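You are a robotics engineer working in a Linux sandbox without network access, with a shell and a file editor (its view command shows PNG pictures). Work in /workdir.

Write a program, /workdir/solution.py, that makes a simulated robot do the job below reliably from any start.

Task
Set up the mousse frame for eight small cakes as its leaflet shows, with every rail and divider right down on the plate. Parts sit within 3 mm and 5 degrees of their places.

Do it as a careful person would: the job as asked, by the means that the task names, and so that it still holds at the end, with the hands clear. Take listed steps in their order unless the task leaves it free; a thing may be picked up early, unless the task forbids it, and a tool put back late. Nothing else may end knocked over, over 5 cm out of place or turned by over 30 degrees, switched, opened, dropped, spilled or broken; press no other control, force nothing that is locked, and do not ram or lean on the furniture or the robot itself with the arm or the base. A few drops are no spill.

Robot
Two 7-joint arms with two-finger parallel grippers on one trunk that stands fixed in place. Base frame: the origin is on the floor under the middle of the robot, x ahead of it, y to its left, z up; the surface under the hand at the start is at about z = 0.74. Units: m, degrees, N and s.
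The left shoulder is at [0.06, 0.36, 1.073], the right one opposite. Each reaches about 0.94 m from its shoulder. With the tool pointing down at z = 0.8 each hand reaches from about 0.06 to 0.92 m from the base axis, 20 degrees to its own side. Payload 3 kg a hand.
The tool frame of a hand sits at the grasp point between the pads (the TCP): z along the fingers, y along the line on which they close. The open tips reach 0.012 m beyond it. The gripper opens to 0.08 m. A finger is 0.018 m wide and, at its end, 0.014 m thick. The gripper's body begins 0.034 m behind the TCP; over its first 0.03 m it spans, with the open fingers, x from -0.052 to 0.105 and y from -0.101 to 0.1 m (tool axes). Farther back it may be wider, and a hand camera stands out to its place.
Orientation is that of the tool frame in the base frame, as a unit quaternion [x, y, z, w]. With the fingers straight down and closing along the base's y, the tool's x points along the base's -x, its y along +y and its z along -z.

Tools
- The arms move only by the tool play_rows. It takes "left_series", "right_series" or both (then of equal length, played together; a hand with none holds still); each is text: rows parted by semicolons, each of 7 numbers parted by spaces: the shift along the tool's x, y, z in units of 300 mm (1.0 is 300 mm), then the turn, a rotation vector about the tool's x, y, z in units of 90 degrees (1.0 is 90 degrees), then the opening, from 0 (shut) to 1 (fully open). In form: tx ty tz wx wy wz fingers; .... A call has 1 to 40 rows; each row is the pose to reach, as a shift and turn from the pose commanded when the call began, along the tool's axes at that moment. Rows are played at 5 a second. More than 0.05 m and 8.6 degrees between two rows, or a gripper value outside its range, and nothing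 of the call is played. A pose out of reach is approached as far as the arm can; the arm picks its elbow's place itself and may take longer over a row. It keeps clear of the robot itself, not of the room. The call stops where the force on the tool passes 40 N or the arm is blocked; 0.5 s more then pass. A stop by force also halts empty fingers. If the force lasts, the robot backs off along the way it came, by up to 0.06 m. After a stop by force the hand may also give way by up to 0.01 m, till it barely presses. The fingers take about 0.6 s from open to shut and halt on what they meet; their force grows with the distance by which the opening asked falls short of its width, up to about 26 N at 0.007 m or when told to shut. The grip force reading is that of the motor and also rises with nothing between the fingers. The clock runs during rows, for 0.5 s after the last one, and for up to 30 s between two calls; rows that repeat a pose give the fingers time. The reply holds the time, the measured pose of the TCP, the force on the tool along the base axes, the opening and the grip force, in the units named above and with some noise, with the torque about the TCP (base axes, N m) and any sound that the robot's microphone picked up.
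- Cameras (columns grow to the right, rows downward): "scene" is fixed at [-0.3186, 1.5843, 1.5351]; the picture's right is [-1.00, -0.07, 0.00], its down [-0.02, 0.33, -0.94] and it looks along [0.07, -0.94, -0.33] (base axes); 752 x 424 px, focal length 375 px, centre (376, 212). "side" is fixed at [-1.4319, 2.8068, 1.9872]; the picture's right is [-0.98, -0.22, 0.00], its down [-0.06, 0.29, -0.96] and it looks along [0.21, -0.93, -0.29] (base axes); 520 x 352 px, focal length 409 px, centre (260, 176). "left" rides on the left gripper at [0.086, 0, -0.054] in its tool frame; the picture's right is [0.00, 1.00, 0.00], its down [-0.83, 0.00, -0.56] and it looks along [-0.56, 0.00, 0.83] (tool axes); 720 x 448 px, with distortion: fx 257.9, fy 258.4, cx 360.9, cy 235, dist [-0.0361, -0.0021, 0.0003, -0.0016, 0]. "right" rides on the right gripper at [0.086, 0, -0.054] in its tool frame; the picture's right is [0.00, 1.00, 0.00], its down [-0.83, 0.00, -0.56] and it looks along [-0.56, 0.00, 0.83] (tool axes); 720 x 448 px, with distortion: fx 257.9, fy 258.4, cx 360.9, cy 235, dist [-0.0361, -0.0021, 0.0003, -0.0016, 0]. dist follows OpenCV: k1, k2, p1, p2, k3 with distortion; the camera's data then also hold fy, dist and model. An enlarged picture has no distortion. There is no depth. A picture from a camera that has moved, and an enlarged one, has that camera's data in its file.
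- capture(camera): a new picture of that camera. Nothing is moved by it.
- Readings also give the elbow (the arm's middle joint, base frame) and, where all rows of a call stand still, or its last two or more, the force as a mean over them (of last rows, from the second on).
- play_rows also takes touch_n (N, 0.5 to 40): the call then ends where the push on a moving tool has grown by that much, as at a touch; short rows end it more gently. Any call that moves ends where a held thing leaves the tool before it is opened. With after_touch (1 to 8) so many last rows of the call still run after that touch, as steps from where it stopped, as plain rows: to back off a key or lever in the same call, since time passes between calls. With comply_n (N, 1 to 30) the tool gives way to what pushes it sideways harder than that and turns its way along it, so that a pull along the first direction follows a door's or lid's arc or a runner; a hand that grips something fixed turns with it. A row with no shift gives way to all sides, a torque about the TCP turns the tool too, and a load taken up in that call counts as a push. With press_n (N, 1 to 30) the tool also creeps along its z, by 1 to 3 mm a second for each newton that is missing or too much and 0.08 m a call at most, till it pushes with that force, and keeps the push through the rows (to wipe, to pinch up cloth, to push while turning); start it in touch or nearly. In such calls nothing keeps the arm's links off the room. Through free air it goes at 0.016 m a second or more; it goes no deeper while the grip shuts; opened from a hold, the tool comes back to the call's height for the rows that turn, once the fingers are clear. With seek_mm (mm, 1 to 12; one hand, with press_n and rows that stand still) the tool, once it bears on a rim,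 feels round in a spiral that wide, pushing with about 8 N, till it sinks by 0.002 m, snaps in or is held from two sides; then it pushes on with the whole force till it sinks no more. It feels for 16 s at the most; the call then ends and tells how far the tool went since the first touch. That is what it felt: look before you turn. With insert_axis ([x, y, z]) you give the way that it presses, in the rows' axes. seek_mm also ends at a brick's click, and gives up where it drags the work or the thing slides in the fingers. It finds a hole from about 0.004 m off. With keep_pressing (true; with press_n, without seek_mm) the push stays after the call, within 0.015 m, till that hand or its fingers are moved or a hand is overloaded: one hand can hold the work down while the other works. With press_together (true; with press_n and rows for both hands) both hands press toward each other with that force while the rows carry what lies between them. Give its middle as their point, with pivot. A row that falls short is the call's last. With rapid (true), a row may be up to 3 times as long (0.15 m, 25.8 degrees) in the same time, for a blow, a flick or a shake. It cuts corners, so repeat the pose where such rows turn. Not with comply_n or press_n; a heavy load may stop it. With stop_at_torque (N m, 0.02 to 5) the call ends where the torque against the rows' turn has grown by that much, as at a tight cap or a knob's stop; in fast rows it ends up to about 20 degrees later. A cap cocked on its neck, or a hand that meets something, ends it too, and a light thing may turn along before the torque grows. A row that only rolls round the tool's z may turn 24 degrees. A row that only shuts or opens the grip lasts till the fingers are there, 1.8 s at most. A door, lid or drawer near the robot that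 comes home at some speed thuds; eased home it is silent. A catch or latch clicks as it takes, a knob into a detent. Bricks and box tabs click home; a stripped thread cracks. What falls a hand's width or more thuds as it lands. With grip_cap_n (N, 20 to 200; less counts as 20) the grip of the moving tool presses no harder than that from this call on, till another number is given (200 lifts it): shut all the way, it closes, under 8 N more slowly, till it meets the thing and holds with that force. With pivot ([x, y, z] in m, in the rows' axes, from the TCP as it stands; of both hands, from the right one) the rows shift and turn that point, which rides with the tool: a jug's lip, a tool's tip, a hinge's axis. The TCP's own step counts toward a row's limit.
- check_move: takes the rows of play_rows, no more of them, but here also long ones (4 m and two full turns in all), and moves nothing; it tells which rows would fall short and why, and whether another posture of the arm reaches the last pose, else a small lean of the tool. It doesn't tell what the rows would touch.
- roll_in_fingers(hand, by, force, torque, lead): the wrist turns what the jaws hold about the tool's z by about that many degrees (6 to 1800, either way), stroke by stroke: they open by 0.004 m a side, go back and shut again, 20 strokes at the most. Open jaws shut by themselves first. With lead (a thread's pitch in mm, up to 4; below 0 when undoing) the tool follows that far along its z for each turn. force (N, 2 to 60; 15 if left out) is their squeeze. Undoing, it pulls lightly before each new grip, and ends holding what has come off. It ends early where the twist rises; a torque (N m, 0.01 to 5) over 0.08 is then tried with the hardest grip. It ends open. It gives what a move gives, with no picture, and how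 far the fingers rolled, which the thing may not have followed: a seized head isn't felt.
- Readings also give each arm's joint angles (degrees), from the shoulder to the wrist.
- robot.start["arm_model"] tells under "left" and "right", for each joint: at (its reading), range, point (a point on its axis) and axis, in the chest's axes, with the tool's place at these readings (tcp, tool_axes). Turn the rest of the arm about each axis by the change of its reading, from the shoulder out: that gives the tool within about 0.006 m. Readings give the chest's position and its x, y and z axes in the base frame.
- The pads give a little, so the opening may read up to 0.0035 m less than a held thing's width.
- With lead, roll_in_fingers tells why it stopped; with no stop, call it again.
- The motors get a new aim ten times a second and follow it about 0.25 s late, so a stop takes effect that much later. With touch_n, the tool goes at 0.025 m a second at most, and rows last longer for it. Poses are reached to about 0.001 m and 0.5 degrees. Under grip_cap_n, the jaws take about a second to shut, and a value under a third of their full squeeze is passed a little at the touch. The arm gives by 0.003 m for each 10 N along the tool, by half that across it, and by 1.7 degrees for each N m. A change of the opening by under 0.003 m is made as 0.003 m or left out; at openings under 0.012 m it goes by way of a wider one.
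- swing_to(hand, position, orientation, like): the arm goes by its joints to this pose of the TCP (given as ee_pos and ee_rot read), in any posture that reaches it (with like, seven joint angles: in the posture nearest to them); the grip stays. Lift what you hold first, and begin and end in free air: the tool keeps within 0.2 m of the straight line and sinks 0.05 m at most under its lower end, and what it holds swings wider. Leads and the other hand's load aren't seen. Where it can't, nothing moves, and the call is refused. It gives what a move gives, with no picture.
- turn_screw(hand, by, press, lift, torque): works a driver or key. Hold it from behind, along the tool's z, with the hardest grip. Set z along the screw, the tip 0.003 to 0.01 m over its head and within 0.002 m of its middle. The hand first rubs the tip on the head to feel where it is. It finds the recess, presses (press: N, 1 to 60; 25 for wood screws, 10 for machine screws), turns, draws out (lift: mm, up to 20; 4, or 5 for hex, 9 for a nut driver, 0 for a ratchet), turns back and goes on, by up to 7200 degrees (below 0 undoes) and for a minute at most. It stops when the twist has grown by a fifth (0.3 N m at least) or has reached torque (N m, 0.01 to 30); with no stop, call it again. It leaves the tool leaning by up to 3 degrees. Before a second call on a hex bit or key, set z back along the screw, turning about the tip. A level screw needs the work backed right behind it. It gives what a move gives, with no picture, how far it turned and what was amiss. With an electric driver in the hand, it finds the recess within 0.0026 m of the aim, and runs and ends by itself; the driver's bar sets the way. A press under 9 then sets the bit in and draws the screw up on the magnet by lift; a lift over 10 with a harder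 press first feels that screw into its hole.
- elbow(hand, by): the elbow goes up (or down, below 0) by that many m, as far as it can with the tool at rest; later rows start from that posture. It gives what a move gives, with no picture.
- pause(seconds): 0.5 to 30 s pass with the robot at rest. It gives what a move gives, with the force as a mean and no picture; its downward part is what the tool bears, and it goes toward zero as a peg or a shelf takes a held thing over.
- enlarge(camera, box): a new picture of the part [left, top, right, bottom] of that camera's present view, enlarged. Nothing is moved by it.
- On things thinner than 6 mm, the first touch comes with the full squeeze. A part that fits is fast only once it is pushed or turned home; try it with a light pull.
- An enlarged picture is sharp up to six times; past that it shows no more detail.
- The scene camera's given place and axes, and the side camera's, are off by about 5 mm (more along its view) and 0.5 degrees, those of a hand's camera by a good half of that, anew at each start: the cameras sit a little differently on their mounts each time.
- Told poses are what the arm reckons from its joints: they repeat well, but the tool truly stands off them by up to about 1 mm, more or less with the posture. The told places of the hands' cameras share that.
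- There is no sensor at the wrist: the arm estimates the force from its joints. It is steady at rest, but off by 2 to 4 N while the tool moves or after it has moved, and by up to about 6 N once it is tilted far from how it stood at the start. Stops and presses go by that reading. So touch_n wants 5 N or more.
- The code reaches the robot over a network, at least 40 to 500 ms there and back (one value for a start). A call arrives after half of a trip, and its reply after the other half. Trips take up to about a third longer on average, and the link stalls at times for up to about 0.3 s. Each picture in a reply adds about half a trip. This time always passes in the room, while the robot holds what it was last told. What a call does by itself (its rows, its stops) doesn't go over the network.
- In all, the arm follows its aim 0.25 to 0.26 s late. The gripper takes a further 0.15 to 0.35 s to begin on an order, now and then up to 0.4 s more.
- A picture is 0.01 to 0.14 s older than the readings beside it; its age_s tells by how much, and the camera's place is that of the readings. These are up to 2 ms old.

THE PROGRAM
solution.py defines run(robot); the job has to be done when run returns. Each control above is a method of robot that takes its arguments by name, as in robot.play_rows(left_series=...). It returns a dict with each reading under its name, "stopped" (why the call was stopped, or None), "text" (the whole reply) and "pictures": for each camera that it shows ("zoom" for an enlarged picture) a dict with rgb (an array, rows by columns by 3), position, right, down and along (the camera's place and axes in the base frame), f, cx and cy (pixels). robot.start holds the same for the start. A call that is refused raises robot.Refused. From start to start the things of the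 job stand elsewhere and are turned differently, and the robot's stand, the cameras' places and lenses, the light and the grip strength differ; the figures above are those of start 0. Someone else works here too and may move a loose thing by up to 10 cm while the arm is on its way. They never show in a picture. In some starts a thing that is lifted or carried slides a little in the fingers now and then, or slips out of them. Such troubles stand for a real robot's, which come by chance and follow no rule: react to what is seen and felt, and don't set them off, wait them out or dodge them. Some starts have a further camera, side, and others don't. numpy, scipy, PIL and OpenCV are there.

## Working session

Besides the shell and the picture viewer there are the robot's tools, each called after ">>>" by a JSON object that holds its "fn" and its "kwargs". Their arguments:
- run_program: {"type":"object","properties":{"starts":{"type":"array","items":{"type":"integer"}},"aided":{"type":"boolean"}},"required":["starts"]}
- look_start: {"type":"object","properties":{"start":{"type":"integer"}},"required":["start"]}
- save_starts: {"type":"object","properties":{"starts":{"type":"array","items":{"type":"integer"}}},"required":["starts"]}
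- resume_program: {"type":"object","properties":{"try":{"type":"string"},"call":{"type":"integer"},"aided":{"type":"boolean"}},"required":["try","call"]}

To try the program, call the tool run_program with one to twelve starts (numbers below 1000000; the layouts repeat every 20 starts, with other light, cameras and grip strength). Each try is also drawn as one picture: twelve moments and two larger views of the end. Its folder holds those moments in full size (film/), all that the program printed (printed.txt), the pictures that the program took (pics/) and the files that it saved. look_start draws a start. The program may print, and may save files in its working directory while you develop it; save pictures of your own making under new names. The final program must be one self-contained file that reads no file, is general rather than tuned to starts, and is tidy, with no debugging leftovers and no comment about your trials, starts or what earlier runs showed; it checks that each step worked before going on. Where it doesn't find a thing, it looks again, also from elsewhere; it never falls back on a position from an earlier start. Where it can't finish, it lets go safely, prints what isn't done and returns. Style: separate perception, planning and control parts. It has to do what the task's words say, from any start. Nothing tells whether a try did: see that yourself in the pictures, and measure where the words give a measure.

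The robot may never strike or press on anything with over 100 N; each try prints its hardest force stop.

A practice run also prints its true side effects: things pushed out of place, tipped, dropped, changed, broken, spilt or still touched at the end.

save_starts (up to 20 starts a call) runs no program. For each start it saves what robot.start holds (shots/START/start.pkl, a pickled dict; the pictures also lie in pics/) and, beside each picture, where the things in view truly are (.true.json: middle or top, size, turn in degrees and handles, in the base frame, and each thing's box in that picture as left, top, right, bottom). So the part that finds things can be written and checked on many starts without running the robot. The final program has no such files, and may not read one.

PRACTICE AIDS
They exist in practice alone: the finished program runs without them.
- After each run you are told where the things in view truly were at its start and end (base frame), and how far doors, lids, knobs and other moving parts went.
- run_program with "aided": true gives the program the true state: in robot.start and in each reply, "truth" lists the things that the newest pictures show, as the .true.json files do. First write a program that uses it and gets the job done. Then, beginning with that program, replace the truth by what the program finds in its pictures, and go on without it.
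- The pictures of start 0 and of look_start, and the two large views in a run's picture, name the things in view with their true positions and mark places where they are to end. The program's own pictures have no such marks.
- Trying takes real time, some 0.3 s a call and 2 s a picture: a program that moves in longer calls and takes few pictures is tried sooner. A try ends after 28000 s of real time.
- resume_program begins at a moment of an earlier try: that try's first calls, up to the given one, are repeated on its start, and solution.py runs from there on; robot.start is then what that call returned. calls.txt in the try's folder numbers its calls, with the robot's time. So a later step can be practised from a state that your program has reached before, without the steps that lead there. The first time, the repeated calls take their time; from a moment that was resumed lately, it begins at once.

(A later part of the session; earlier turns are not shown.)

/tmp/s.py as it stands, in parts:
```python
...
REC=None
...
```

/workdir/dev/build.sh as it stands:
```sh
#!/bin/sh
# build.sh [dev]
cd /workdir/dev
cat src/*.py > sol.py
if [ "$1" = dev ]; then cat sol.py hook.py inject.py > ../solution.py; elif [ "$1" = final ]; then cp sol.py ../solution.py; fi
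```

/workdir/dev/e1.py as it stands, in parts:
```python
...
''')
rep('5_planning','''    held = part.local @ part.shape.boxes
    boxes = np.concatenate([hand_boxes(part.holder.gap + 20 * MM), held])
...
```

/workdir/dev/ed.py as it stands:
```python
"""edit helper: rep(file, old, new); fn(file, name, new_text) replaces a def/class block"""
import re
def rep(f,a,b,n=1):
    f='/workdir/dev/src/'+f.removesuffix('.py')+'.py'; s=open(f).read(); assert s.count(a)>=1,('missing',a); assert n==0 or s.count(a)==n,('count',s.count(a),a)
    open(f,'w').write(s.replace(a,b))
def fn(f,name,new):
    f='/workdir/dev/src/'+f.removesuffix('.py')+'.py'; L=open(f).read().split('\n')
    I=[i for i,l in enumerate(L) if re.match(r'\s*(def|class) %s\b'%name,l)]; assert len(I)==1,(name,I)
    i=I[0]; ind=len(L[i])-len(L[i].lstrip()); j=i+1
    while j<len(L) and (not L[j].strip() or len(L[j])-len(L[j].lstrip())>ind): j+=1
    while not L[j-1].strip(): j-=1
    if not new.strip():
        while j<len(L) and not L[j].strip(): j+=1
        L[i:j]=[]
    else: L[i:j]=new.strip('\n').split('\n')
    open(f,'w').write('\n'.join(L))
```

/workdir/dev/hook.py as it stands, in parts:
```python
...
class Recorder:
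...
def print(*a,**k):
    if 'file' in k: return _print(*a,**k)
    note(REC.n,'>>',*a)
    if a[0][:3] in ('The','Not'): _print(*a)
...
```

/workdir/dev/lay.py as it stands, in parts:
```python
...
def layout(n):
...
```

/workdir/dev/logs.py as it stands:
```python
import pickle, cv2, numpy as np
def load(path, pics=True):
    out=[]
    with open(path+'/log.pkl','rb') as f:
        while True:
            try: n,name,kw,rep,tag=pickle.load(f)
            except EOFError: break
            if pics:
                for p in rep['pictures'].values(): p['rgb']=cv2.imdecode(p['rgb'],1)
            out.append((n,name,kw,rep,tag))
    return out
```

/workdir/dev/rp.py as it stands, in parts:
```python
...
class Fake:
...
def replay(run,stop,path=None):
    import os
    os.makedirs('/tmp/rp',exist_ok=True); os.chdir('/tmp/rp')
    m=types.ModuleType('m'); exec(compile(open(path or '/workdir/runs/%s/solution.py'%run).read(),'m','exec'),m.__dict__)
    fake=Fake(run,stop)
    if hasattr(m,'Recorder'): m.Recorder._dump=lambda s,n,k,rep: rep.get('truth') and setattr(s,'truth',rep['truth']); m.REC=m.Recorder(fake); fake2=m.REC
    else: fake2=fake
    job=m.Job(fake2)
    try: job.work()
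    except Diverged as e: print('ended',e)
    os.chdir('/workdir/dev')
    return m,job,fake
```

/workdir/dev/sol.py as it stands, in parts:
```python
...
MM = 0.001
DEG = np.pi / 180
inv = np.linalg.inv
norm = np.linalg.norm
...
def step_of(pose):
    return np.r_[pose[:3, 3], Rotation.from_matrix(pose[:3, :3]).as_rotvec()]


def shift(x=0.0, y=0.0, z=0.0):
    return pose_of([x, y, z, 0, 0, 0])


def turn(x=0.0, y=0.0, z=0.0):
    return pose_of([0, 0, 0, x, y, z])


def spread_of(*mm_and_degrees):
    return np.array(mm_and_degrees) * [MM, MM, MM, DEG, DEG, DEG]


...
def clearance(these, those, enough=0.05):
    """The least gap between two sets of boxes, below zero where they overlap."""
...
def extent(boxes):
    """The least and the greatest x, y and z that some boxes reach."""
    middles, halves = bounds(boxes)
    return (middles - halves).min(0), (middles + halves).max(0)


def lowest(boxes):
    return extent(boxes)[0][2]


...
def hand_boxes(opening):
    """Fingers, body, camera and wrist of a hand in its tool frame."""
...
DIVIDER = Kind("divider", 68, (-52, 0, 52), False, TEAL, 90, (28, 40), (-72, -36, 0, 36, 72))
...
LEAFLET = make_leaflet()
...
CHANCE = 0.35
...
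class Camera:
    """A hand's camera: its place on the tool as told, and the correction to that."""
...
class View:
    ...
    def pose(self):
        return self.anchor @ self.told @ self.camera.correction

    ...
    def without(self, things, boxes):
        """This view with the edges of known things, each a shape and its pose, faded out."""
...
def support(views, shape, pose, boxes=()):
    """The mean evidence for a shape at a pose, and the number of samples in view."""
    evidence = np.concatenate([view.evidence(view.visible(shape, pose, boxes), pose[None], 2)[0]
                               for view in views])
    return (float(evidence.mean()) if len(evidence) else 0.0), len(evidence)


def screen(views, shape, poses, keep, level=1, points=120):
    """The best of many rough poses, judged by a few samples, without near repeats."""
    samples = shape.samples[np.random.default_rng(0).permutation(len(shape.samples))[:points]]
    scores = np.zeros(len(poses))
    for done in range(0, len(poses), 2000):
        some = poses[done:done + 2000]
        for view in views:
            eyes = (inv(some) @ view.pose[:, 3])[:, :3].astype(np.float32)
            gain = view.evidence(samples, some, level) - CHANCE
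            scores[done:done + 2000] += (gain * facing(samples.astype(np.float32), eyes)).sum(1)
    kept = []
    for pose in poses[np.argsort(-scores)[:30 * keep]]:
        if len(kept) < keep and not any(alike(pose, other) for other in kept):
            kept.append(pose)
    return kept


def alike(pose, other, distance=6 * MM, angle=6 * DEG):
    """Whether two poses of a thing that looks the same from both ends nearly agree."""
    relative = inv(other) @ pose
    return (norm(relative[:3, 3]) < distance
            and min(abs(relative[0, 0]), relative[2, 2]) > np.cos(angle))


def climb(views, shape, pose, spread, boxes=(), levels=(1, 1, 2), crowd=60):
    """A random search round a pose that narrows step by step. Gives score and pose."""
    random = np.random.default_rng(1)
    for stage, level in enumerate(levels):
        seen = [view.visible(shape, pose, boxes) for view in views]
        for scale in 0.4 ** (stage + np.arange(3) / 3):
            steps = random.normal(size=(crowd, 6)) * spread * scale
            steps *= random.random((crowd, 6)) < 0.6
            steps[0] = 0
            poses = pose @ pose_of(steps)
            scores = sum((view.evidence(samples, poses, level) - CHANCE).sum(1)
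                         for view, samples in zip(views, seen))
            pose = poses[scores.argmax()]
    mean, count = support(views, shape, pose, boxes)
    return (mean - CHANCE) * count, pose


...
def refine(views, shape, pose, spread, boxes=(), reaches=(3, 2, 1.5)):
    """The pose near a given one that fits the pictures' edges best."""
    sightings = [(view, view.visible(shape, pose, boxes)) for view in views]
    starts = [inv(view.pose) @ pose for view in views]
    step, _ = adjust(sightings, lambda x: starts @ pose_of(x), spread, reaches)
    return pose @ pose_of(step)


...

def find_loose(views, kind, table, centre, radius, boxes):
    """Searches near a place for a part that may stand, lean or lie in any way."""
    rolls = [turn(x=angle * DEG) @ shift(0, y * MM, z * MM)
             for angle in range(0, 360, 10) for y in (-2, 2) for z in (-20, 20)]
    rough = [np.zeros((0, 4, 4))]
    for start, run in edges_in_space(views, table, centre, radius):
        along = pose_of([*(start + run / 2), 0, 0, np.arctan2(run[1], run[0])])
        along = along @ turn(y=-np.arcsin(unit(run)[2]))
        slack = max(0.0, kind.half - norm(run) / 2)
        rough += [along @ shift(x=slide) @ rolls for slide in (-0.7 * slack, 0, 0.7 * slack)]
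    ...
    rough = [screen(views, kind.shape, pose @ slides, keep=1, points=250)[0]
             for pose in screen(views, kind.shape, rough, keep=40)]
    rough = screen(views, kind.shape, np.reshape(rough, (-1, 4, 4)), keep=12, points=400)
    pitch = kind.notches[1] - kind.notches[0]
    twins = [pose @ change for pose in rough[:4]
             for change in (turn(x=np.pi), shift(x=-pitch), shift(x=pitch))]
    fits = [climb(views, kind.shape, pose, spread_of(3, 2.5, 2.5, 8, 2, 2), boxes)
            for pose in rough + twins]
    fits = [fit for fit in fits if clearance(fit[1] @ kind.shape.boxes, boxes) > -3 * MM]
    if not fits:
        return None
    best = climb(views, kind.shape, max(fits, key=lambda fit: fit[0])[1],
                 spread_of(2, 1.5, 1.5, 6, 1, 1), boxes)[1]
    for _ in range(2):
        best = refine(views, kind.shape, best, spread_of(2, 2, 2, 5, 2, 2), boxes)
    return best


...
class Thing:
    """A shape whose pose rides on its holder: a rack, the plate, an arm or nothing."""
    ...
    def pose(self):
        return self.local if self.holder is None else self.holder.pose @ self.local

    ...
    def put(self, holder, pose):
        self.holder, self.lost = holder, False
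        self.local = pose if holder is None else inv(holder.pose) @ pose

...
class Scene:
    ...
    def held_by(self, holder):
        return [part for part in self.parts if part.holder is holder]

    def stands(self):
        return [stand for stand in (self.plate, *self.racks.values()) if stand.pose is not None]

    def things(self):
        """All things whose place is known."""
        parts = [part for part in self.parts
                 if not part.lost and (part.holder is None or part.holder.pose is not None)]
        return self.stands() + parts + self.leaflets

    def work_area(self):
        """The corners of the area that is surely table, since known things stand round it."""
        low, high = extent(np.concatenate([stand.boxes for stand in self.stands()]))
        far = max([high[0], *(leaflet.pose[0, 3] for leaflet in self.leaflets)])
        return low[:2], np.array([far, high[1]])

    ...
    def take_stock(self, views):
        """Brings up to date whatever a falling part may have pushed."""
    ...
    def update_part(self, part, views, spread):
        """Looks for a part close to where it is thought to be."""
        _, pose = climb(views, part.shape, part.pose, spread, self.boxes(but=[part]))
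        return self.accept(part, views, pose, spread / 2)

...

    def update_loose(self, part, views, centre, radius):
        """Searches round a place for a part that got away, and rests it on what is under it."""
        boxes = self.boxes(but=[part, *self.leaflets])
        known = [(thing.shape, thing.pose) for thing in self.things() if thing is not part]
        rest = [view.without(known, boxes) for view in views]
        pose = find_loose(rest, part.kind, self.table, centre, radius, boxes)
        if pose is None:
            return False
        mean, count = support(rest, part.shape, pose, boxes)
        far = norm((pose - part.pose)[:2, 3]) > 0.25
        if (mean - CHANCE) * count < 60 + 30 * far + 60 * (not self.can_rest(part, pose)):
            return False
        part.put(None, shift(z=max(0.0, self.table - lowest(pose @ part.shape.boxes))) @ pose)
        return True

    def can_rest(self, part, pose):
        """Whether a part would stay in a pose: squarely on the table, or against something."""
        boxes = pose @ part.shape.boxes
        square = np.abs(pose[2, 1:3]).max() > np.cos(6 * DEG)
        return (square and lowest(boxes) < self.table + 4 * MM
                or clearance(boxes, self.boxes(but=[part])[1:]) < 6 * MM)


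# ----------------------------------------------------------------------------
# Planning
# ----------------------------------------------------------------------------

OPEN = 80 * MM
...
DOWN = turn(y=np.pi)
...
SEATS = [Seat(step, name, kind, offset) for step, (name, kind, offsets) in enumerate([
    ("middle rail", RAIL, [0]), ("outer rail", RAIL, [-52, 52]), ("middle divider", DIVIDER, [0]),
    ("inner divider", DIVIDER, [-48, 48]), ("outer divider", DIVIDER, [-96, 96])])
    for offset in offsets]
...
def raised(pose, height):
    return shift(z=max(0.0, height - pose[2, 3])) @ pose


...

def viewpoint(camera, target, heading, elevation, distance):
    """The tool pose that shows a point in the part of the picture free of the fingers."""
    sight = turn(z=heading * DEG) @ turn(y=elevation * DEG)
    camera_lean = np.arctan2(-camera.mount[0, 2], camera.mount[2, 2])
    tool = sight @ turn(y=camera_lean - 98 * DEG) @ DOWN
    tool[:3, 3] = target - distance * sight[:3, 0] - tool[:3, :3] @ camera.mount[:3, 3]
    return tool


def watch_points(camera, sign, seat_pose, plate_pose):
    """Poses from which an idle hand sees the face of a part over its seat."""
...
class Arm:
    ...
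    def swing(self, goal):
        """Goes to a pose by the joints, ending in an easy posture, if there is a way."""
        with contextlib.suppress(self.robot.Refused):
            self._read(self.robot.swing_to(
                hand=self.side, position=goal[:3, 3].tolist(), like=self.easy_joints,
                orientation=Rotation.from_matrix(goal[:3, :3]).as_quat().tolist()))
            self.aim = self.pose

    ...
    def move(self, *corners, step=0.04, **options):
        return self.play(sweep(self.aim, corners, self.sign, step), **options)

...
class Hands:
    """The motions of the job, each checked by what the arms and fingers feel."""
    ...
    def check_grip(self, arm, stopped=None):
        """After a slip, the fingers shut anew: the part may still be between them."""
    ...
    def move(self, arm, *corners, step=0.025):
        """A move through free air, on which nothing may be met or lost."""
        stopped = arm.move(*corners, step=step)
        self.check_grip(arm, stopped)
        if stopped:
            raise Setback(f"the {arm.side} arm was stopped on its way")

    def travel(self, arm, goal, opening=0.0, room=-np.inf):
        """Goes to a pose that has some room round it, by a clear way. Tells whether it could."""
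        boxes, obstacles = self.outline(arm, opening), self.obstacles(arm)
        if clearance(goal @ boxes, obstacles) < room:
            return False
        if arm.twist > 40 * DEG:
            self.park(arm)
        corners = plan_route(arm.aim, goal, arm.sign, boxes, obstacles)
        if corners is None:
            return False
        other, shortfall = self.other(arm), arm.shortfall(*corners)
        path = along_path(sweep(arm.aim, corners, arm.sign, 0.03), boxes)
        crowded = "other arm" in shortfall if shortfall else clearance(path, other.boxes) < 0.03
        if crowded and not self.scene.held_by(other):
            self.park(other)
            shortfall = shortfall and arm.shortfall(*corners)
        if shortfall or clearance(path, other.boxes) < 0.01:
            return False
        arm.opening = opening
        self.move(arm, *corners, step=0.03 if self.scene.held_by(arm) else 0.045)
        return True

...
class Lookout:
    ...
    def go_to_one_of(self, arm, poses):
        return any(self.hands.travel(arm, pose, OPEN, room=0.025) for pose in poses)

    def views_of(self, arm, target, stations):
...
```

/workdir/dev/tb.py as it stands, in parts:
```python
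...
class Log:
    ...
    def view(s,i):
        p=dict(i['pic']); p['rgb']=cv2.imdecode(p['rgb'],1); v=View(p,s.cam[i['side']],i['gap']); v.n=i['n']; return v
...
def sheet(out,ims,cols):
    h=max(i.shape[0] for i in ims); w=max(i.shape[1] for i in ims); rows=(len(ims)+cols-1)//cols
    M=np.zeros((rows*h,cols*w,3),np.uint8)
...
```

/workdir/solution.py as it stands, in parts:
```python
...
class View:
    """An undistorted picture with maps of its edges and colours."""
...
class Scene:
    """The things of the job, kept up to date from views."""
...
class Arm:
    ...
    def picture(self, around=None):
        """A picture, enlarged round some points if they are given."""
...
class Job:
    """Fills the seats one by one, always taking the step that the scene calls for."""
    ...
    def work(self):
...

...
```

```bash
cd /workdir/dev; mkdir -p bench; cat > mkbench.py <<'E'
"""Dumps the state at each update_loose call of a logged try."""
import sys,types,os,pickle
os.environ['OMP_NUM_THREADS']=os.environ['OPENBLAS_NUM_THREADS']='1'
from rp import *
cv2.setNumThreads(1)
def dump(run):
    d='/tmp/rp_'+run; os.makedirs(d,exist_ok=True); os.chdir(d)
    m=types.ModuleType('m'); exec(compile(open('/workdir/runs/%s/solution.py'%run).read(),'m','exec'),m.__dict__)
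    fake=Fake(run,10**9); fake.stop=len(fake.L)-1
    m.Recorder._dump=lambda s,n,k,rep: rep.get('truth') and setattr(s,'truth',rep['truth']); m.REC=m.Recorder(fake)
    job=m.Job(m.REC); sc=job.scene
    vi=m.View.__init__
    def init(s,picture,camera,hands): vi(s,picture,camera,hands); s.picture=picture; s.truth=m.REC.truth
    m.View.__init__=init
    def state():
        H=lambda h: None if h is None else 'plate' if h is sc.plate else 'rack' if h in sc.racks.values() else 'arm'
        return dict(table=sc.table,plate=sc.plate.pose,racks=[r.pose for r in sc.racks.values()],leaflets=[l.pose for l in sc.leaflets],parts=[(H(p.holder),p.pose,p.lost) for p in sc.parts])
    ts=m.Scene.take_stock; before=[None]
    def take(s,views): before[0]=state(); ts(s,views)
    m.Scene.take_stock=take
    ul=m.Scene.update_loose
    def upd(s,part,views,centre,radius):
        st=state(); r=ul(s,part,views,centre,radius)
        V=[dict(picture=dict(v.picture,rgb=cv2.imencode('.png',v.picture['rgb'])[1]),mount=v.camera.mount,correction=v.camera.correction,hands=v.hands,anchor=v.anchor) for v in views]
        truth=[t for v in views for t in v.truth]
        pickle.dump(dict(before=before[0],state=st,part=sc.parts.index(part),views=V,centre=centre,radius=radius,found=r,pose=part.pose,truth=truth),open('/workdir/dev/bench/%s_%04d.pkl'%(run,m.REC.n),'wb'))
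        return r
    m.Scene.update_loose=upd
    try: job.work()
    except (Diverged,m.Unfinished) as e: print(run,'ended',e)
    print(run,'done',fake.n,len(fake.L),flush=True)
for run in sys.argv[1:]: dump(run)
E
(nohup python mkbench.py 023_start136 020_start51 020_start52 020_start53 018_start37 018_start38 017_start37 017_start38 015_start33 015_start34 015_start27 > mk1.log 2>&1 &) ; (nohup python mkbench.py 020_start54 020_start55 020_start56 019_start47 018_start39 021_start60 017_start39 017_start40 015_start35 015_start36 015_start32 > mk2.log 2>&1 &); sleep 5; cat inject_table.py inject_channel.py | head -70; cat lay.py
```

```text
_sq=is_held_square; _tabled=set()
def is_held_square(part):
    if abs(part.local[1,2])>0.7 and part.kind not in _tabled:
        _tabled.add(part.kind); note('  %d INDUCED TABLE'%REC.n); return False
    return _sq(part)


# ---- a part is let fall between two set rails, development only
_done=set(); _ins=Job.insert
def insert(s,part,seat):
    hands,arm=s.hands,part.holder
    key=part.kind
    if key not in _done and len(s.filled)==(2 if key is RAIL else 3):
        _done.add(key)
        side=[np.sign(t.local[1,3]) for t in s.filled if t.step==1][0]
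        for lean in (22,-22):
            place=s.scene.plate.pose@shift(0,side*0.026,0.062 if key is DIVIDER else 0.07)@turn(x=lean*DEG)
            tool=min([place@turn(z=h)@inv(part.local) for h in (0,np.pi)],key=lambda t:strain(t,arm.sign))
            if hands.travel(arm,shift(z=0.04)@tool):
                hands.move(arm,tool); arm.set_fingers(0.02); arm.move(shift(z=0.06)@arm.aim); arm.set_fingers(0)
                note('  %d INDUCED CHANNEL'%REC.n); hands.check_grip(arm)
    return _ins(s,part,seat)
Job.insert=insert
from sol import *
import json,glob
def layout(n):
    T={}
    for f in glob.glob('/workdir/shots/%d/pics/*.true.json'%n):
        for t in json.load(open(f))['things']:
            T[(t['name'],tuple(t['centre']))]=t
    T=list(T.values())
    g=lambda name:[t for t in T if name in t['name']][0]
    sc=Scene()
    P=lambda t,dy=0: shift(*t['centre'][:2],0.74)@turn(z=(t['yaw']+dy)*DEG)
    sc.plate.put(None,P(g('plate')))
    sc.racks[RAIL].put(None,P(g('long drying'),90)); sc.racks[DIVIDER].put(None,P(g('short drying'),90))
    L=P(g('frame leaflet'),90)
    if L[0,0]<0: L=L@turn(z=np.pi)
    sc.leaflets=[Thing(LEAFLET,L@shift(x=-0.0965))]
    return sc,T
```

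```bash
cd /workdir/dev; python - <<'E'
import cv2,numpy as np,json,glob
from tb import sheet
ims=[]
for n in range(20):
    im=cv2.imread(glob.glob('/workdir/shots/%d/pics/*scene.png'%n)[0]); im=cv2.resize(im,(376,212),interpolation=cv2.INTER_AREA); cv2.putText(im,str(n),(5,20),0,0.6,(0,255,255),2); ims.append(im)
sheet('a.png',ims,4)
from lay import *
for n in range(20):
    sc,T=layout(n)
    print(n,[(t['name'][:10],t['centre'][:2],round(t['centre'][2]+t['size'][2]/2,2)) for t in T if not any(k in t['name'] for k in ('rail','divider','rack','plate','frame leaflet'))and t['centre'][2]>0.77], 'racks',[r.pose[:2,3].round(2).tolist() for r in sc.racks.values()])
E
```

```text
0 [] racks [[0.53, 0.32], [0.66, -0.22]]
1 [] racks [[0.38, 0.29], [0.55, -0.13]]
2 [] racks [[0.51, 0.34], [0.41, -0.17]]
3 [('glaze depo', [0.455, -0.69], 0.94)] racks [[0.47, 0.24], [0.54, -0.18]]
4 [] racks [[0.62, 0.34], [0.44, -0.21]]
5 [] racks [[0.43, 0.32], [0.37, -0.19]]
6 [] racks [[0.4, 0.41], [0.37, -0.12]]
7 [('glaze depo', [0.505, -0.69], 0.94)] racks [[0.61, 0.28], [0.5, -0.23]]
8 [] racks [[0.43, 0.39], [0.56, -0.13]]
9 [] racks [[0.45, 0.38], [0.46, -0.21]]
10 [] racks [[0.56, 0.36], [0.45, -0.16]]
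11 [] racks [[0.52, 0.31], [0.53, -0.17]]Traceback (most recent call last):
  File "<stdin>", line 9, in <module>
  File "/workdir/dev/lay.py", line 14, in layout
    L=P(g('frame leaflet'),90)
        ~^^^^^^^^^^^^^^^^^
  File "/workdir/dev/lay.py", line 9, in <lambda>
    g=lambda name:[t for t in T if name in t['name']][0]
                  ~~~~~~~~~~~~~~~~~~~~~~~~~~~~~~~~~~~^^^
IndexError: list index out of range
```

View /workdir/dev/a.png

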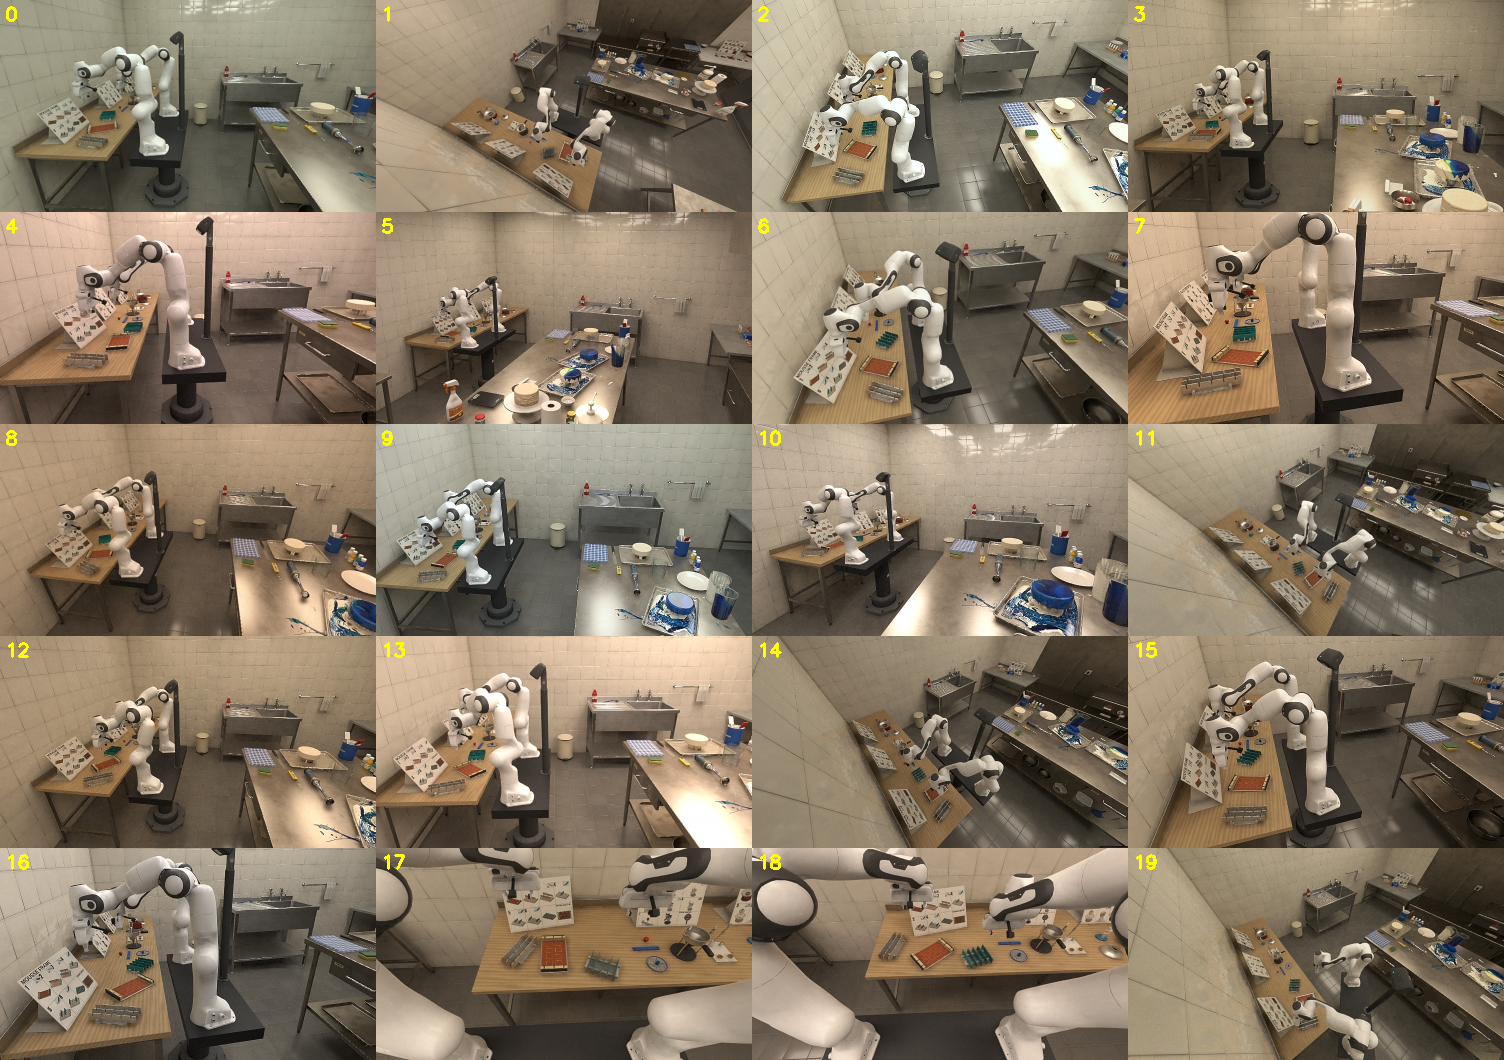

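```bash
cd /workdir/dev; cat mk1.log mk2.log; ls bench | wc -l; python - <<'E'
import pickle,glob,re,numpy as np,json
from sol import *
seen={}
for d in sorted(glob.glob('/workdir/runs/0[01][5-9]_*')+glob.glob('/workdir/runs/01[0-4]_*')+glob.glob('/workdir/runs/02*')):
    n=int(d.split('start')[1])%20
    if n in seen: continue
    try: f=open(d+'/log.pkl','rb')
    except: continue
    T={}
    for i in range(60):
        try: rep=pickle.load(f)[3]
        except EOFError: break
        for t in rep.get('truth') or []: T.setdefault(t['name'],t)
    if 'glaze depositor' in T and 'short drying rack' in T: seen[n]=T
for n,T in sorted(seen.items()):
    t=T['short drying rack']; lo,hi=extent(shift(*t['centre'][:2],.74)@turn(z=(t['yaw']+90)*DEG)@DIVIDER.rack.boxes)
    g=T['glaze depositor']
    print(n,'rack lo %.2f'%lo[1],'dep',g['centre'],g['size'],g['yaw'],'gap %.2f'%(lo[1]-g['centre'][1]-g['size'][0]/2),[(k[:6],v['centre'][:2]) for k,v in T.items() if k[:3] in('blu','red','str')])
E
```

```text
3
0 rack lo -0.32 dep [0.505, -0.69, 0.842] [0.148, 0.21, 0.205] -90.0 gap 0.29 [('blue b', [0.575, -0.48]), ('strain', [0.46, -0.5]), ('red kn', [0.64, -0.5])]
1 rack lo -0.23 dep [0.405, -0.64, 0.842] [0.148, 0.21, 0.205] -90.0 gap 0.34 [('blue b', [0.475, -0.43]), ('red kn', [0.54, -0.45]), ('strain', [0.36, -0.45])]
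2 rack lo -0.26 dep [0.405, -0.69, 0.842] [0.148, 0.21, 0.205] -90.0 gap 0.36 [('red kn', [0.54, -0.5]), ('blue b', [0.475, -0.48]), ('strain', [0.36, -0.5])]
3 rack lo -0.28 dep [0.455, -0.69, 0.842] [0.148, 0.21, 0.205] -90.0 gap 0.34 [('blue b', [0.525, -0.48]), ('red kn', [0.59, -0.5]), ('strain', [0.41, -0.5])]
4 rack lo -0.30 dep [0.505, -0.69, 0.842] [0.148, 0.21, 0.205] -90.0 gap 0.32 [('blue b', [0.575, -0.48]), ('red kn', [0.64, -0.5]), ('strain', [0.46, -0.5])]
5 rack lo -0.29 dep [0.405, -0.69, 0.842] [0.148, 0.21, 0.205] -90.0 gap 0.33 [('blue b', [0.475, -0.48]), ('red kn', [0.54, -0.5]), ('strain', [0.36, -0.5])]
6 rack lo -0.22 dep [0.405, -0.59, 0.842] [0.148, 0.21, 0.205] -90.0 gap 0.30 [('blue b', [0.475, -0.38]), ('red kn', [0.54, -0.4]), ('strain', [0.36, -0.4])]
7 rack lo -0.32 dep [0.505, -0.69, 0.842] [0.148, 0.21, 0.205] -90.0 gap 0.29 [('blue b', [0.575, -0.48]), ('strain', [0.46, -0.5]), ('red kn', [0.64, -0.5])]
8 rack lo -0.23 dep [0.405, -0.64, 0.842] [0.148, 0.21, 0.205] -90.0 gap 0.34 [('red kn', [0.54, -0.45]), ('blue b', [0.475, -0.43]), ('strain', [0.36, -0.45])]
9 rack lo -0.30 dep [0.405, -0.64, 0.842] [0.148, 0.21, 0.205] -90.0 gap 0.26 [('red kn', [0.54, -0.45]), ('blue b', [0.475, -0.43]), ('strain', [0.36, -0.45])]
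10 rack lo -0.26 dep [0.455, -0.64, 0.842] [0.148, 0.21, 0.205] -90.0 gap 0.31 [('red kn', [0.59, -0.45]), ('blue b', [0.525, -0.43]), ('strain', [0.41, -0.45])]
11 rack lo -0.27 dep [0.455, -0.69, 0.842] [0.148, 0.21, 0.205] -90.0 gap 0.35 [('blue b', [0.525, -0.48]), ('strain', [0.41, -0.5]), ('red kn', [0.59, -0.5])]
12 rack lo -0.30 dep [0.505, -0.69, 0.842] [0.148, 0.21, 0.205] -90.0 gap 0.31 [('blue b', [0.575, -0.48]), ('strain', [0.46, -0.5]), ('red kn', [0.64, -0.5])]
13 rack lo -0.40 dep [0.455, -0.79, 0.842] [0.148, 0.21, 0.205] -90.0 gap 0.32 [('red kn', [0.59, -0.6]), ('blue b', [0.525, -0.58]), ('strain', [0.41, -0.6])]
14 rack lo -0.37 dep [0.455, -0.74, 0.842] [0.148, 0.21, 0.205] -90.0 gap 0.30 [('blue b', [0.525, -0.53]), ('red kn', [0.59, -0.55]), ('strain', [0.41, -0.55])]
15 rack lo -0.34 dep [0.405, -0.69, 0.842] [0.148, 0.21, 0.205] -90.0 gap 0.27 [('red kn', [0.54, -0.5]), ('blue b', [0.475, -0.48]), ('strain', [0.36, -0.5])]
16 rack lo -0.37 dep [0.405, -0.74, 0.842] [0.148, 0.21, 0.205] -90.0 gap 0.29 [('blue b', [0.475, -0.53]), ('red kn', [0.54, -0.55]), ('strain', [0.36, -0.55])]
17 rack lo -0.34 dep [0.505, -0.74, 0.842] [0.148, 0.21, 0.205] -90.0 gap 0.33 [('blue b', [0.575, -0.53]), ('strain', [0.46, -0.55]), ('red kn', [0.64, -0.55])]
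18 rack lo -0.36 dep [0.555, -0.74, 0.842] [0.148, 0.21, 0.205] -90.0 gap 0.30 [('strain', [0.51, -0.55]), ('blue b', [0.625, -0.53]), ('red kn', [0.69, -0.55])]
```

```bash
cd /workdir/dev; python - <<'E'
from ed import *
rep('5_planning','''def viewpoint(camera''','''def waiting_pose(sign, table, busy):
    """Where an idle hand waits: on its own side, farther out and up as the other comes over."""
    beyond = np.clip(max(pose[1, 3] * sign for pose in busy) - 0.1, 0, 0.25)
    return shift(0.45, (0.4 + beyond) * sign, table + 0.32 + 0.4 * beyond) @ DOWN


def is_among_strangers(tool, scene):
    """Whether a hand would be low over a part of the table where other work may stand."""
    if not scene.stands():
        return False
    (low, high), (least, most) = scene.work_area(), extent(tool @ hand_boxes(OPEN))
    return least[2] < scene.table + 0.23 and max(low[1] - least[1], most[1] - high[1]) > 0.22


def viewpoint(camera''')
rep('6_control','''        if crowded and not self.scene.held_by(other):
            self.park(other)
''','''        if (crowded or goal[1, 3] * other.sign > 0.2) and not self.scene.held_by(other):
            self.park(other, goal)
''')
fn('6_control','park','''
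    def park(self, arm, *busy):
        """Takes a hand away from the other and its goal; if it is hemmed in, that gives way."""
        other = self.other(arm)
        if not self.go_and_wait(arm, *busy) and not self.scene.held_by(other):
            self.go_and_wait(other)
            self.go_and_wait(arm, *busy)

    def go_and_wait(self, arm, *busy):
        """Goes to where an idle hand waits, and eases the arm. Tells whether it got there."""
        table, stopped = self.scene.table, None
        goal = waiting_pose(arm.sign, table, [self.other(arm).pose, *busy])
        if not alike(arm.aim, goal, 0.02):
            stopped = arm.move(raised(arm.aim, table + 0.24), goal, step=0.045)
        if (stopped or arm.twist > 15 * DEG) and arm.pose[2, 3] > table + 0.16:
            arm.swing(goal)
        self.check_grip(arm, stopped)
        return alike(arm.aim, goal, 0.02)
''')
rep('7_lookout','''        return any(self.hands.travel(arm, pose, OPEN, room=0.025) for pose in poses)''','''        return any(self.hands.travel(arm, pose, OPEN, room=0.025)
                   for pose in poses if not is_among_strangers(pose, self.scene))''')
E
./build.sh; cat > t22.py <<'E'
from lay import *
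import pickle
st=pickle.load(open('/workdir/shots/0/start.pkl','rb'))
class R: start=st
for n in range(20):
    try: sc,T=layout(n)
    except IndexError: continue
    h=Hands(R,sc); bad=0; tot=0
    for seat in SEATS:
        for arm in (h.left,h.right):
            P=watch_points(arm.camera,arm.sign,sc.plate.pose@seat.local,sc.plate.pose)
            bad+=sum(is_among_strangers(p,sc) for p in P); tot+=len(P)
    out=[]
    for dy in (0,-0.12,-0.24):
        t=sc.racks[DIVIDER].pose[:3,3]+[0,dy,0.02]
        out.append(''.join(str(next((i for i,(s,l,f) in enumerate(((1,0,0),(.7,10,.02),(.4,20,.06))) if not is_among_strangers(viewpoint(h.right.camera,t,hd*s,el-l,0.22+f),sc)),'-')) for hd,el in ((60,58),(-36,58),(12,82))))
    print(n,bad,tot,out)
print(extent(viewpoint(h.right.camera,np.array([0,0,.02]),60,58,.22)@hand_boxes(OPEN)))
print(extent(viewpoint(h.right.camera,np.array([0,0,.02]),60,58,.3)@hand_boxes(OPEN)))
E
python t22.py; cat mk1.log mk2.log; ls bench | wc -l
```

```text
0 0 128 ['000', '000', '-1-']
1 0 128 ['000', '000', '-1-']
2 0 128 ['000', '000', '-1-']
3 0 128 ['000', '000', '-1-']
4 0 128 ['000', '000', '-2-']
5 0 128 ['000', '000', '-1-']
6 0 128 ['000', '000', '-1-']
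7 0 128 ['000', '000', '-1-']
8 0 128 ['000', '000', '-1-']
9 0 128 ['000', '000', '-1-']
10 0 128 ['000', '000', '-1-']
11 0 128 ['000', '000', '-1-']
13 0 128 ['000', '000', '-1-']
14 0 128 ['000', '000', '-1-']
15 0 128 ['000', '000', '-1-']
16 0 128 ['000', '000', '-1-']
17 0 128 ['000', '000', '-0-']
18 0 128 ['000', '000', '-1-']
(array([-0.11814658, -0.13161639,  0.14780941]), array([0.08461982, 0.04622222, 0.42398323]))
(array([-0.13934335, -0.16833027,  0.21565326]), array([0.06342305, 0.00950834, 0.49182708]))
14
```

```bash
cd /workdir/dev; cat > bn.py <<'E'
"""Benchmark of the search for a loose part: bn.py module k/n [pattern]"""
import os,sys
os.environ['OMP_NUM_THREADS']=os.environ['OPENBLAS_NUM_THREADS']='1'
import pickle,glob,time,importlib,cv2,numpy as np
cv2.setNumThreads(1)
def case(m,f,key='before'):
    d=pickle.load(open(f,'rb')); st=d[key]; s=m.Scene(); s.table=st['table']; s.plate.put(None,st['plate'])
    for r,p in zip(s.racks.values(),st['racks']): r.put(None,p)
    s.leaflets=[m.Thing(m.LEAFLET,p) for p in st['leaflets']]
    for part,(h,p,lost) in zip(s.parts,st['parts']):
        part.put({'plate':s.plate,'rack':s.racks[part.kind]}.get(h),p); part.lost=lost
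    views=[]
    for v in d['views']:
        c=m.Camera.__new__(m.Camera); c.mount,c.correction=v['mount'],v['correction']
        w=m.View(dict(v['picture'],rgb=cv2.imdecode(v['picture']['rgb'],1)),c,v['hands']); w.anchor=v['anchor']; views.append(w)
    part=s.parts[d['part']]
    T={tuple(t['centre']):t for t in d['truth'] if part.kind.name in t['name']}
    others=[p.pose[:3,3] for p in s.parts if p is not part and p.kind is part.kind and not p.lost]
    T=[t for c,t in T.items() if all(np.linalg.norm(c-o)>0.006 for o in others)]
    return d,s,part,views,T
def verdict(m,found,pose,T,d):
    near=[t for t in T if np.linalg.norm((t['centre']-d['centre'])[:2])<d['radius']-0.03]
    if not found: return 'MISS' if near else 'none'
    tilt=np.degrees(np.arccos(pose[2,2])); 
    for t in T:
        if np.linalg.norm(t['centre']-pose[:3,3])<0.004: return 'ok' if abs(tilt-t['tilt'])<10 else 'TILT'
    return 'NEAR' if any(np.linalg.norm(t['centre']-pose[:3,3])<0.012 for t in T) else 'FALSE'
if __name__=='__main__':
    m=importlib.import_module(sys.argv[1]); k,n=map(int,sys.argv[2].split('/'))
    F=sorted(f for p in (sys.argv[3:] or ['']) for f in glob.glob('/workdir/dev/bench/*%s*.pkl'%p))[k::n]
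    for f in F:
        d,s,part,views,T=case(m,f); t=time.process_time(); m.DBG=[]
        s.take_stock(views); r=s.update_loose(part,views,d['centre'],d['radius'])
        print(os.path.basename(f)[:-4],part.kind.name[:3],'was',verdict(m,d['found'],d['pose'],T,d),'now',verdict(m,r,part.pose,T,d),'%.0fs'%(time.process_time()-t),*m.DBG,flush=True)
E
sleep 500; cat mk1.log mk2.log; ls bench | wc -l
```

```text
023_start136 ended a rail that got away can't be found
023_start136 done 220 223
020_start51 done 511 514
020_start52 done 467 471
020_start54 done 564 569
020_start55 done 482 484
020_start56 done 569 572
019_start47 done 268 270
78
```

```bash
cd /workdir/dev; cp -r src old/src_024; cp sol.py sol_old.py; python - <<'E'
from ed import *
rep('3_perception','''def screen(views''','''def surplus(views, shape, pose, boxes):
    """How much more evidence there is for a shape at a pose than chance would give."""
    mean, count = support(views, shape, pose, boxes)
    return (mean - CHANCE) * count


def screen(views''')
rep('3_perception','''    mean, count = support(views, shape, pose, boxes)
    return (mean - CHANCE) * count, pose
''','''    return surplus(views, shape, pose, boxes), pose
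''')
rep('3_perception','''    kept = []
    for pose in poses[np.argsort(-scores)[:30 * keep]]:
        if len(kept) < keep and not any(alike(pose, other) for other in kept):
            kept.append(pose)
    return kept
''','''    return distinct(poses[np.argsort(-scores)[:30 * keep]], keep)


def distinct(poses, keep):
    """The first few poses, leaving out near repeats."""
    kept = []
    for pose in poses:
        if len(kept) < keep and not any(alike(pose, other) for other in kept):
            kept.append(pose)
    return kept
''')
rep('3_perception','''judged by a few samples, without near repeats."""''','''judged by a few samples."""''')
rep('3_perception','''def find_loose(views, kind, table, centre, radius, boxes):
    """Searches near a place for a part that may stand, lean or lie in any way."""''','''def find_loose(views, kind, table, centre, radius, boxes, solids):
    """The likeliest poses near a place of a part that may stand, lean or lie in any way."""''')
rep('3_perception','''    fits = [fit for fit in fits if clearance(fit[1] @ kind.shape.boxes, boxes) > -3 * MM]
    if not fits:
        return None
    best = climb(views, kind.shape, max(fits, key=lambda fit: fit[0])[1],
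                 spread_of(2, 1.5, 1.5, 6, 1, 1), boxes)[1]
    for _ in range(2):
        best = refine(views, kind.shape, best, spread_of(2, 2, 2, 5, 2, 2), boxes)
    return best
''','''    free = [pose for _, pose in sorted(fits, key=lambda fit: -fit[0])
            if clearance(pose @ kind.shape.boxes, solids) > -3 * MM]
    for pose in distinct(free, 4):
        _, pose = climb(views, kind.shape, pose, spread_of(2, 1.5, 1.5, 6, 1, 1), boxes)
        for _ in range(2):
            pose = refine(views, kind.shape, pose, spread_of(2, 2, 2, 5, 2, 2), boxes)
        yield pose


def gain(views, shape, pose, known, boxes):
    """How much better the views are explained with a thing than by the known ones alone."""
    covers = np.concatenate([boxes, pose @ shape.boxes])
    rest = [view.without(known, covers) for view in views]
    covered = sum(surplus(views, *thing, boxes) - surplus(views, *thing, covers) for thing in known)
    DBG.append('%.0f%+.0f'%(surplus(rest, shape, pose, boxes),-covered))
    return surplus(rest, shape, pose, boxes) - covered
''')
fn('4_scene','update_loose','''
    def update_loose(self, part, views, centre, radius):
        """Searches round a place for a part that got away, and rests it on what is under it."""
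        boxes = self.boxes(but=[part, *self.leaflets])
        known = [(thing.shape, thing.pose) for thing in self.things() if thing is not part]
        rest = [view.without(known, boxes) for view in views]
        fits = []
        for pose in find_loose(rest, part.kind, self.table, centre, radius, boxes,
                               self.solids(but=[part])):
            far = norm((pose - part.pose)[:2, 3]) > 0.25
            needed = 60 + 30 * far + 60 * (not self.can_rest(part, pose))
            DBG.append('| %.0f'%surplus(rest, part.shape, pose, boxes))
            fits.append((gain(views, part.shape, pose, known, boxes) - needed, pose))
            DBG.append('n%d %s'%(needed,JUDGE(pose)))
        margin, pose = max(fits, key=lambda fit: fit[0], default=(0, None))
        if margin > 0:
            part.put(None, shift(z=max(0.0, self.table - lowest(pose @ part.shape.boxes))) @ pose)
        return margin > 0

    def solids(self, but):
        """The boxes that no loose part can be in; parts in a rack give way at the top."""
        racked = [part for rack in self.racks.values() for part in self.held_by(rack)]
        feet = [one for part in racked for one in part.boxes if one[2, 3] < part.pose[2, 3]]
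        return np.array([*self.boxes(but=[*but, *racked, *self.leaflets]), *feet,
                         *(leaflet.pose @ shift(x=5 * MM) @ LEAFLET.boxes[0]
                           for leaflet in self.leaflets)])
''')
E
./build.sh; sed -i "s/m.DBG=\[\]/m.DBG=[]; m.JUDGE=lambda p: verdict(m,True,p,T,d)[:2]/" bn.py; python bn.py sol 0/1 023_ | cut -c1-200
```

```text
023_start136_0078 rai was FALSE now FALSE 13s | 56 56+8 n60 FA | 58 94+16 n60 FA | 54 54+9 n60 FA | 57 57+7 n60 FA
023_start136_0096 rai was none now FALSE 12s | 45 109-13 n60 FA | 59 93-14 n60 FA | 42 98-10 n60 FA
023_start136_0105 rai was MISS now MISS 10s | -2 45+2 n60 FA | -3 41-1 n60 FA
023_start136_0114 rai was MISS now ok 9s | 53 81+9 n60 ok | 27 54+18 n60 TI | 30 46+6 n60 FA | -2 26+9 n60 FA
023_start136_0123 rai was MISS now MISS 11s | -24 38-12 n60 FA | -21 39-13 n60 FA | -16 36-12 n60 FA | -45 34-12 n60 FA
023_start136_0135 rai was MISS now MISS 12s | 68 91+16 n120 FA | 51 73+13 n120 FA | 58 81+16 n120 FA | 57 86+15 n120 FA
023_start136_0152 rai was MISS now FALSE 12s | 34 58+4 n120 FA | 33 85+4 n60 FA | 25 59+9 n60 FA | 32 73+4 n60 FA
023_start136_0161 rai was MISS now MISS 12s | 14 47+10 n60 FA | 28 39+6 n60 FA | 27 37+5 n60 FA | 11 50+8 n60 FA
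023_start136_0170 rai was MISS now ok 12s | 112 157+83 n60 ok | 45 78+81 n60 FA | 41 73+60 n60 FA | 19 46+72 n60 TI
023_start136_0181 rai was MISS now ok 12s | 65 139+87 n60 ok | 35 35-0 n150 FA | -3 49+70 n60 FA | -11 11+65 n60 TI
023_start136_0190 rai was none now none 12s | -8 37-20 n60 FA | -12 34-16 n60 FA | -18 28-20 n60 FA | -5 40-21 n60 FA
023_start136_0200 rai was none now none 11s | 56 56-0 n150 FA | 55 55-0 n150 FA | -19 -19-0 n150 FA
023_start136_0209 rai was none now none 12s | -10 -10-0 n150 FA | 4 4-0 n150 FA | -3 -3-0 n150 FA | -3 -3-0 n150 FA
023_start136_0220 rai was none now none 11s | 33 33-0 n150 FA | 37 37-0 n150 FA
```

```bash
cd /workdir/dev; sleep 560; cat mk1.log mk2.log; ls bench | wc -l
```

```text
023_start136 ended a rail that got away can't be found
023_start136 done 220 223
020_start51 done 511 514
020_start52 done 467 471
020_start53 done 565 568
018_start37 done 476 479
018_start38 done 268 271
020_start54 done 564 569
020_start55 done 482 484
020_start56 done 569 572
019_start47 done 268 270
018_start39 done 368 372
021_start60 done 460 464
141
```

```bash
cd /workdir/dev; sleep 500; cat mk1.log mk2.log | tail -n +10; ls bench | wc -l; pgrep -f mkbench
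```

```text
020_start54 done 564 569
020_start55 done 482 484
020_start56 done 569 572
019_start47 done 268 270
018_start39 done 368 372
021_start60 done 460 464
017_start39 ended the outer rail couldn't be set
017_start39 done 850 852
189
7735
7737
```

```bash
cd /workdir/dev; for i in $(seq 57); do pgrep -f mkbench >/dev/null || break; sleep 10; done; tail -n 4 mk1.log mk2.log; ls bench | wc -l
```

```text
==> mk1.log <==
017_start38 ended the outer rail couldn't be set
017_start38 done 515 525
015_start33 done 564 568
015_start34 done 550 554

==> mk2.log <==
017_start40 done 902 904
015_start35 done 517 520
015_start36 ended a rail that got away can't be found
015_start36 done 124 127
252
```

```bash
cd /workdir/dev; cat > t23.py <<'E'
from bn import *
import sol as m
from sol import *
from tb import sheet
ims=[]
for f in sys.argv[1:]:
    d,s,part,views,T=case(m,'bench/%s.pkl'%f)
    s.take_stock(views)
    for l in s.leaflets:
        p0=l.pose; a=support(views,LEAFLET,l.pose,s.boxes(but=[l]))
        r=s.update_part(l,views,spread_of(4,4,2,0.3,0.3,0.6)); print(f,r,a,support(views,LEAFLET,l.pose,s.boxes(but=[l])),(step_of(inv(p0)@l.pose)/spread_of(1,1,1,1,1,1)).round(1))
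    boxes=s.boxes(but=[part,*s.leaflets]); known=[(t.shape,t.pose) for t in s.things() if t is not part]
    for v in views[:2]:
        r=v.without(known,boxes); im=(v.rgb.clip(0,255)*0.5).astype(np.uint8)[:,:,::-1].copy()
        u,w=v.edge_pixels.T; faded=r.edge_weights<v.edge_weights
        k=v.edge_weights>0.45
        im[w[k&faded],u[k&faded]]=(0,160,0); im[w[k&~faded],u[k&~faded]]=(255,255,255)
        ims.append(im[::-1,::-1].copy())
sheet('a.png',ims,2)
E
python t23.py 023_start136_0078 023_start136_0096
```

```text
023_start136_0078 True (0.24940605461597443, 411) (0.8380324244499207, 401) [ 3.3  3.8  3.3 -0.   0.3 -0.1]
023_start136_0096 True (0.37911513447761536, 347) (0.72617107629776, 432) [ 3.   3.6  1.5 -0.2  0.4 -0.2]
```

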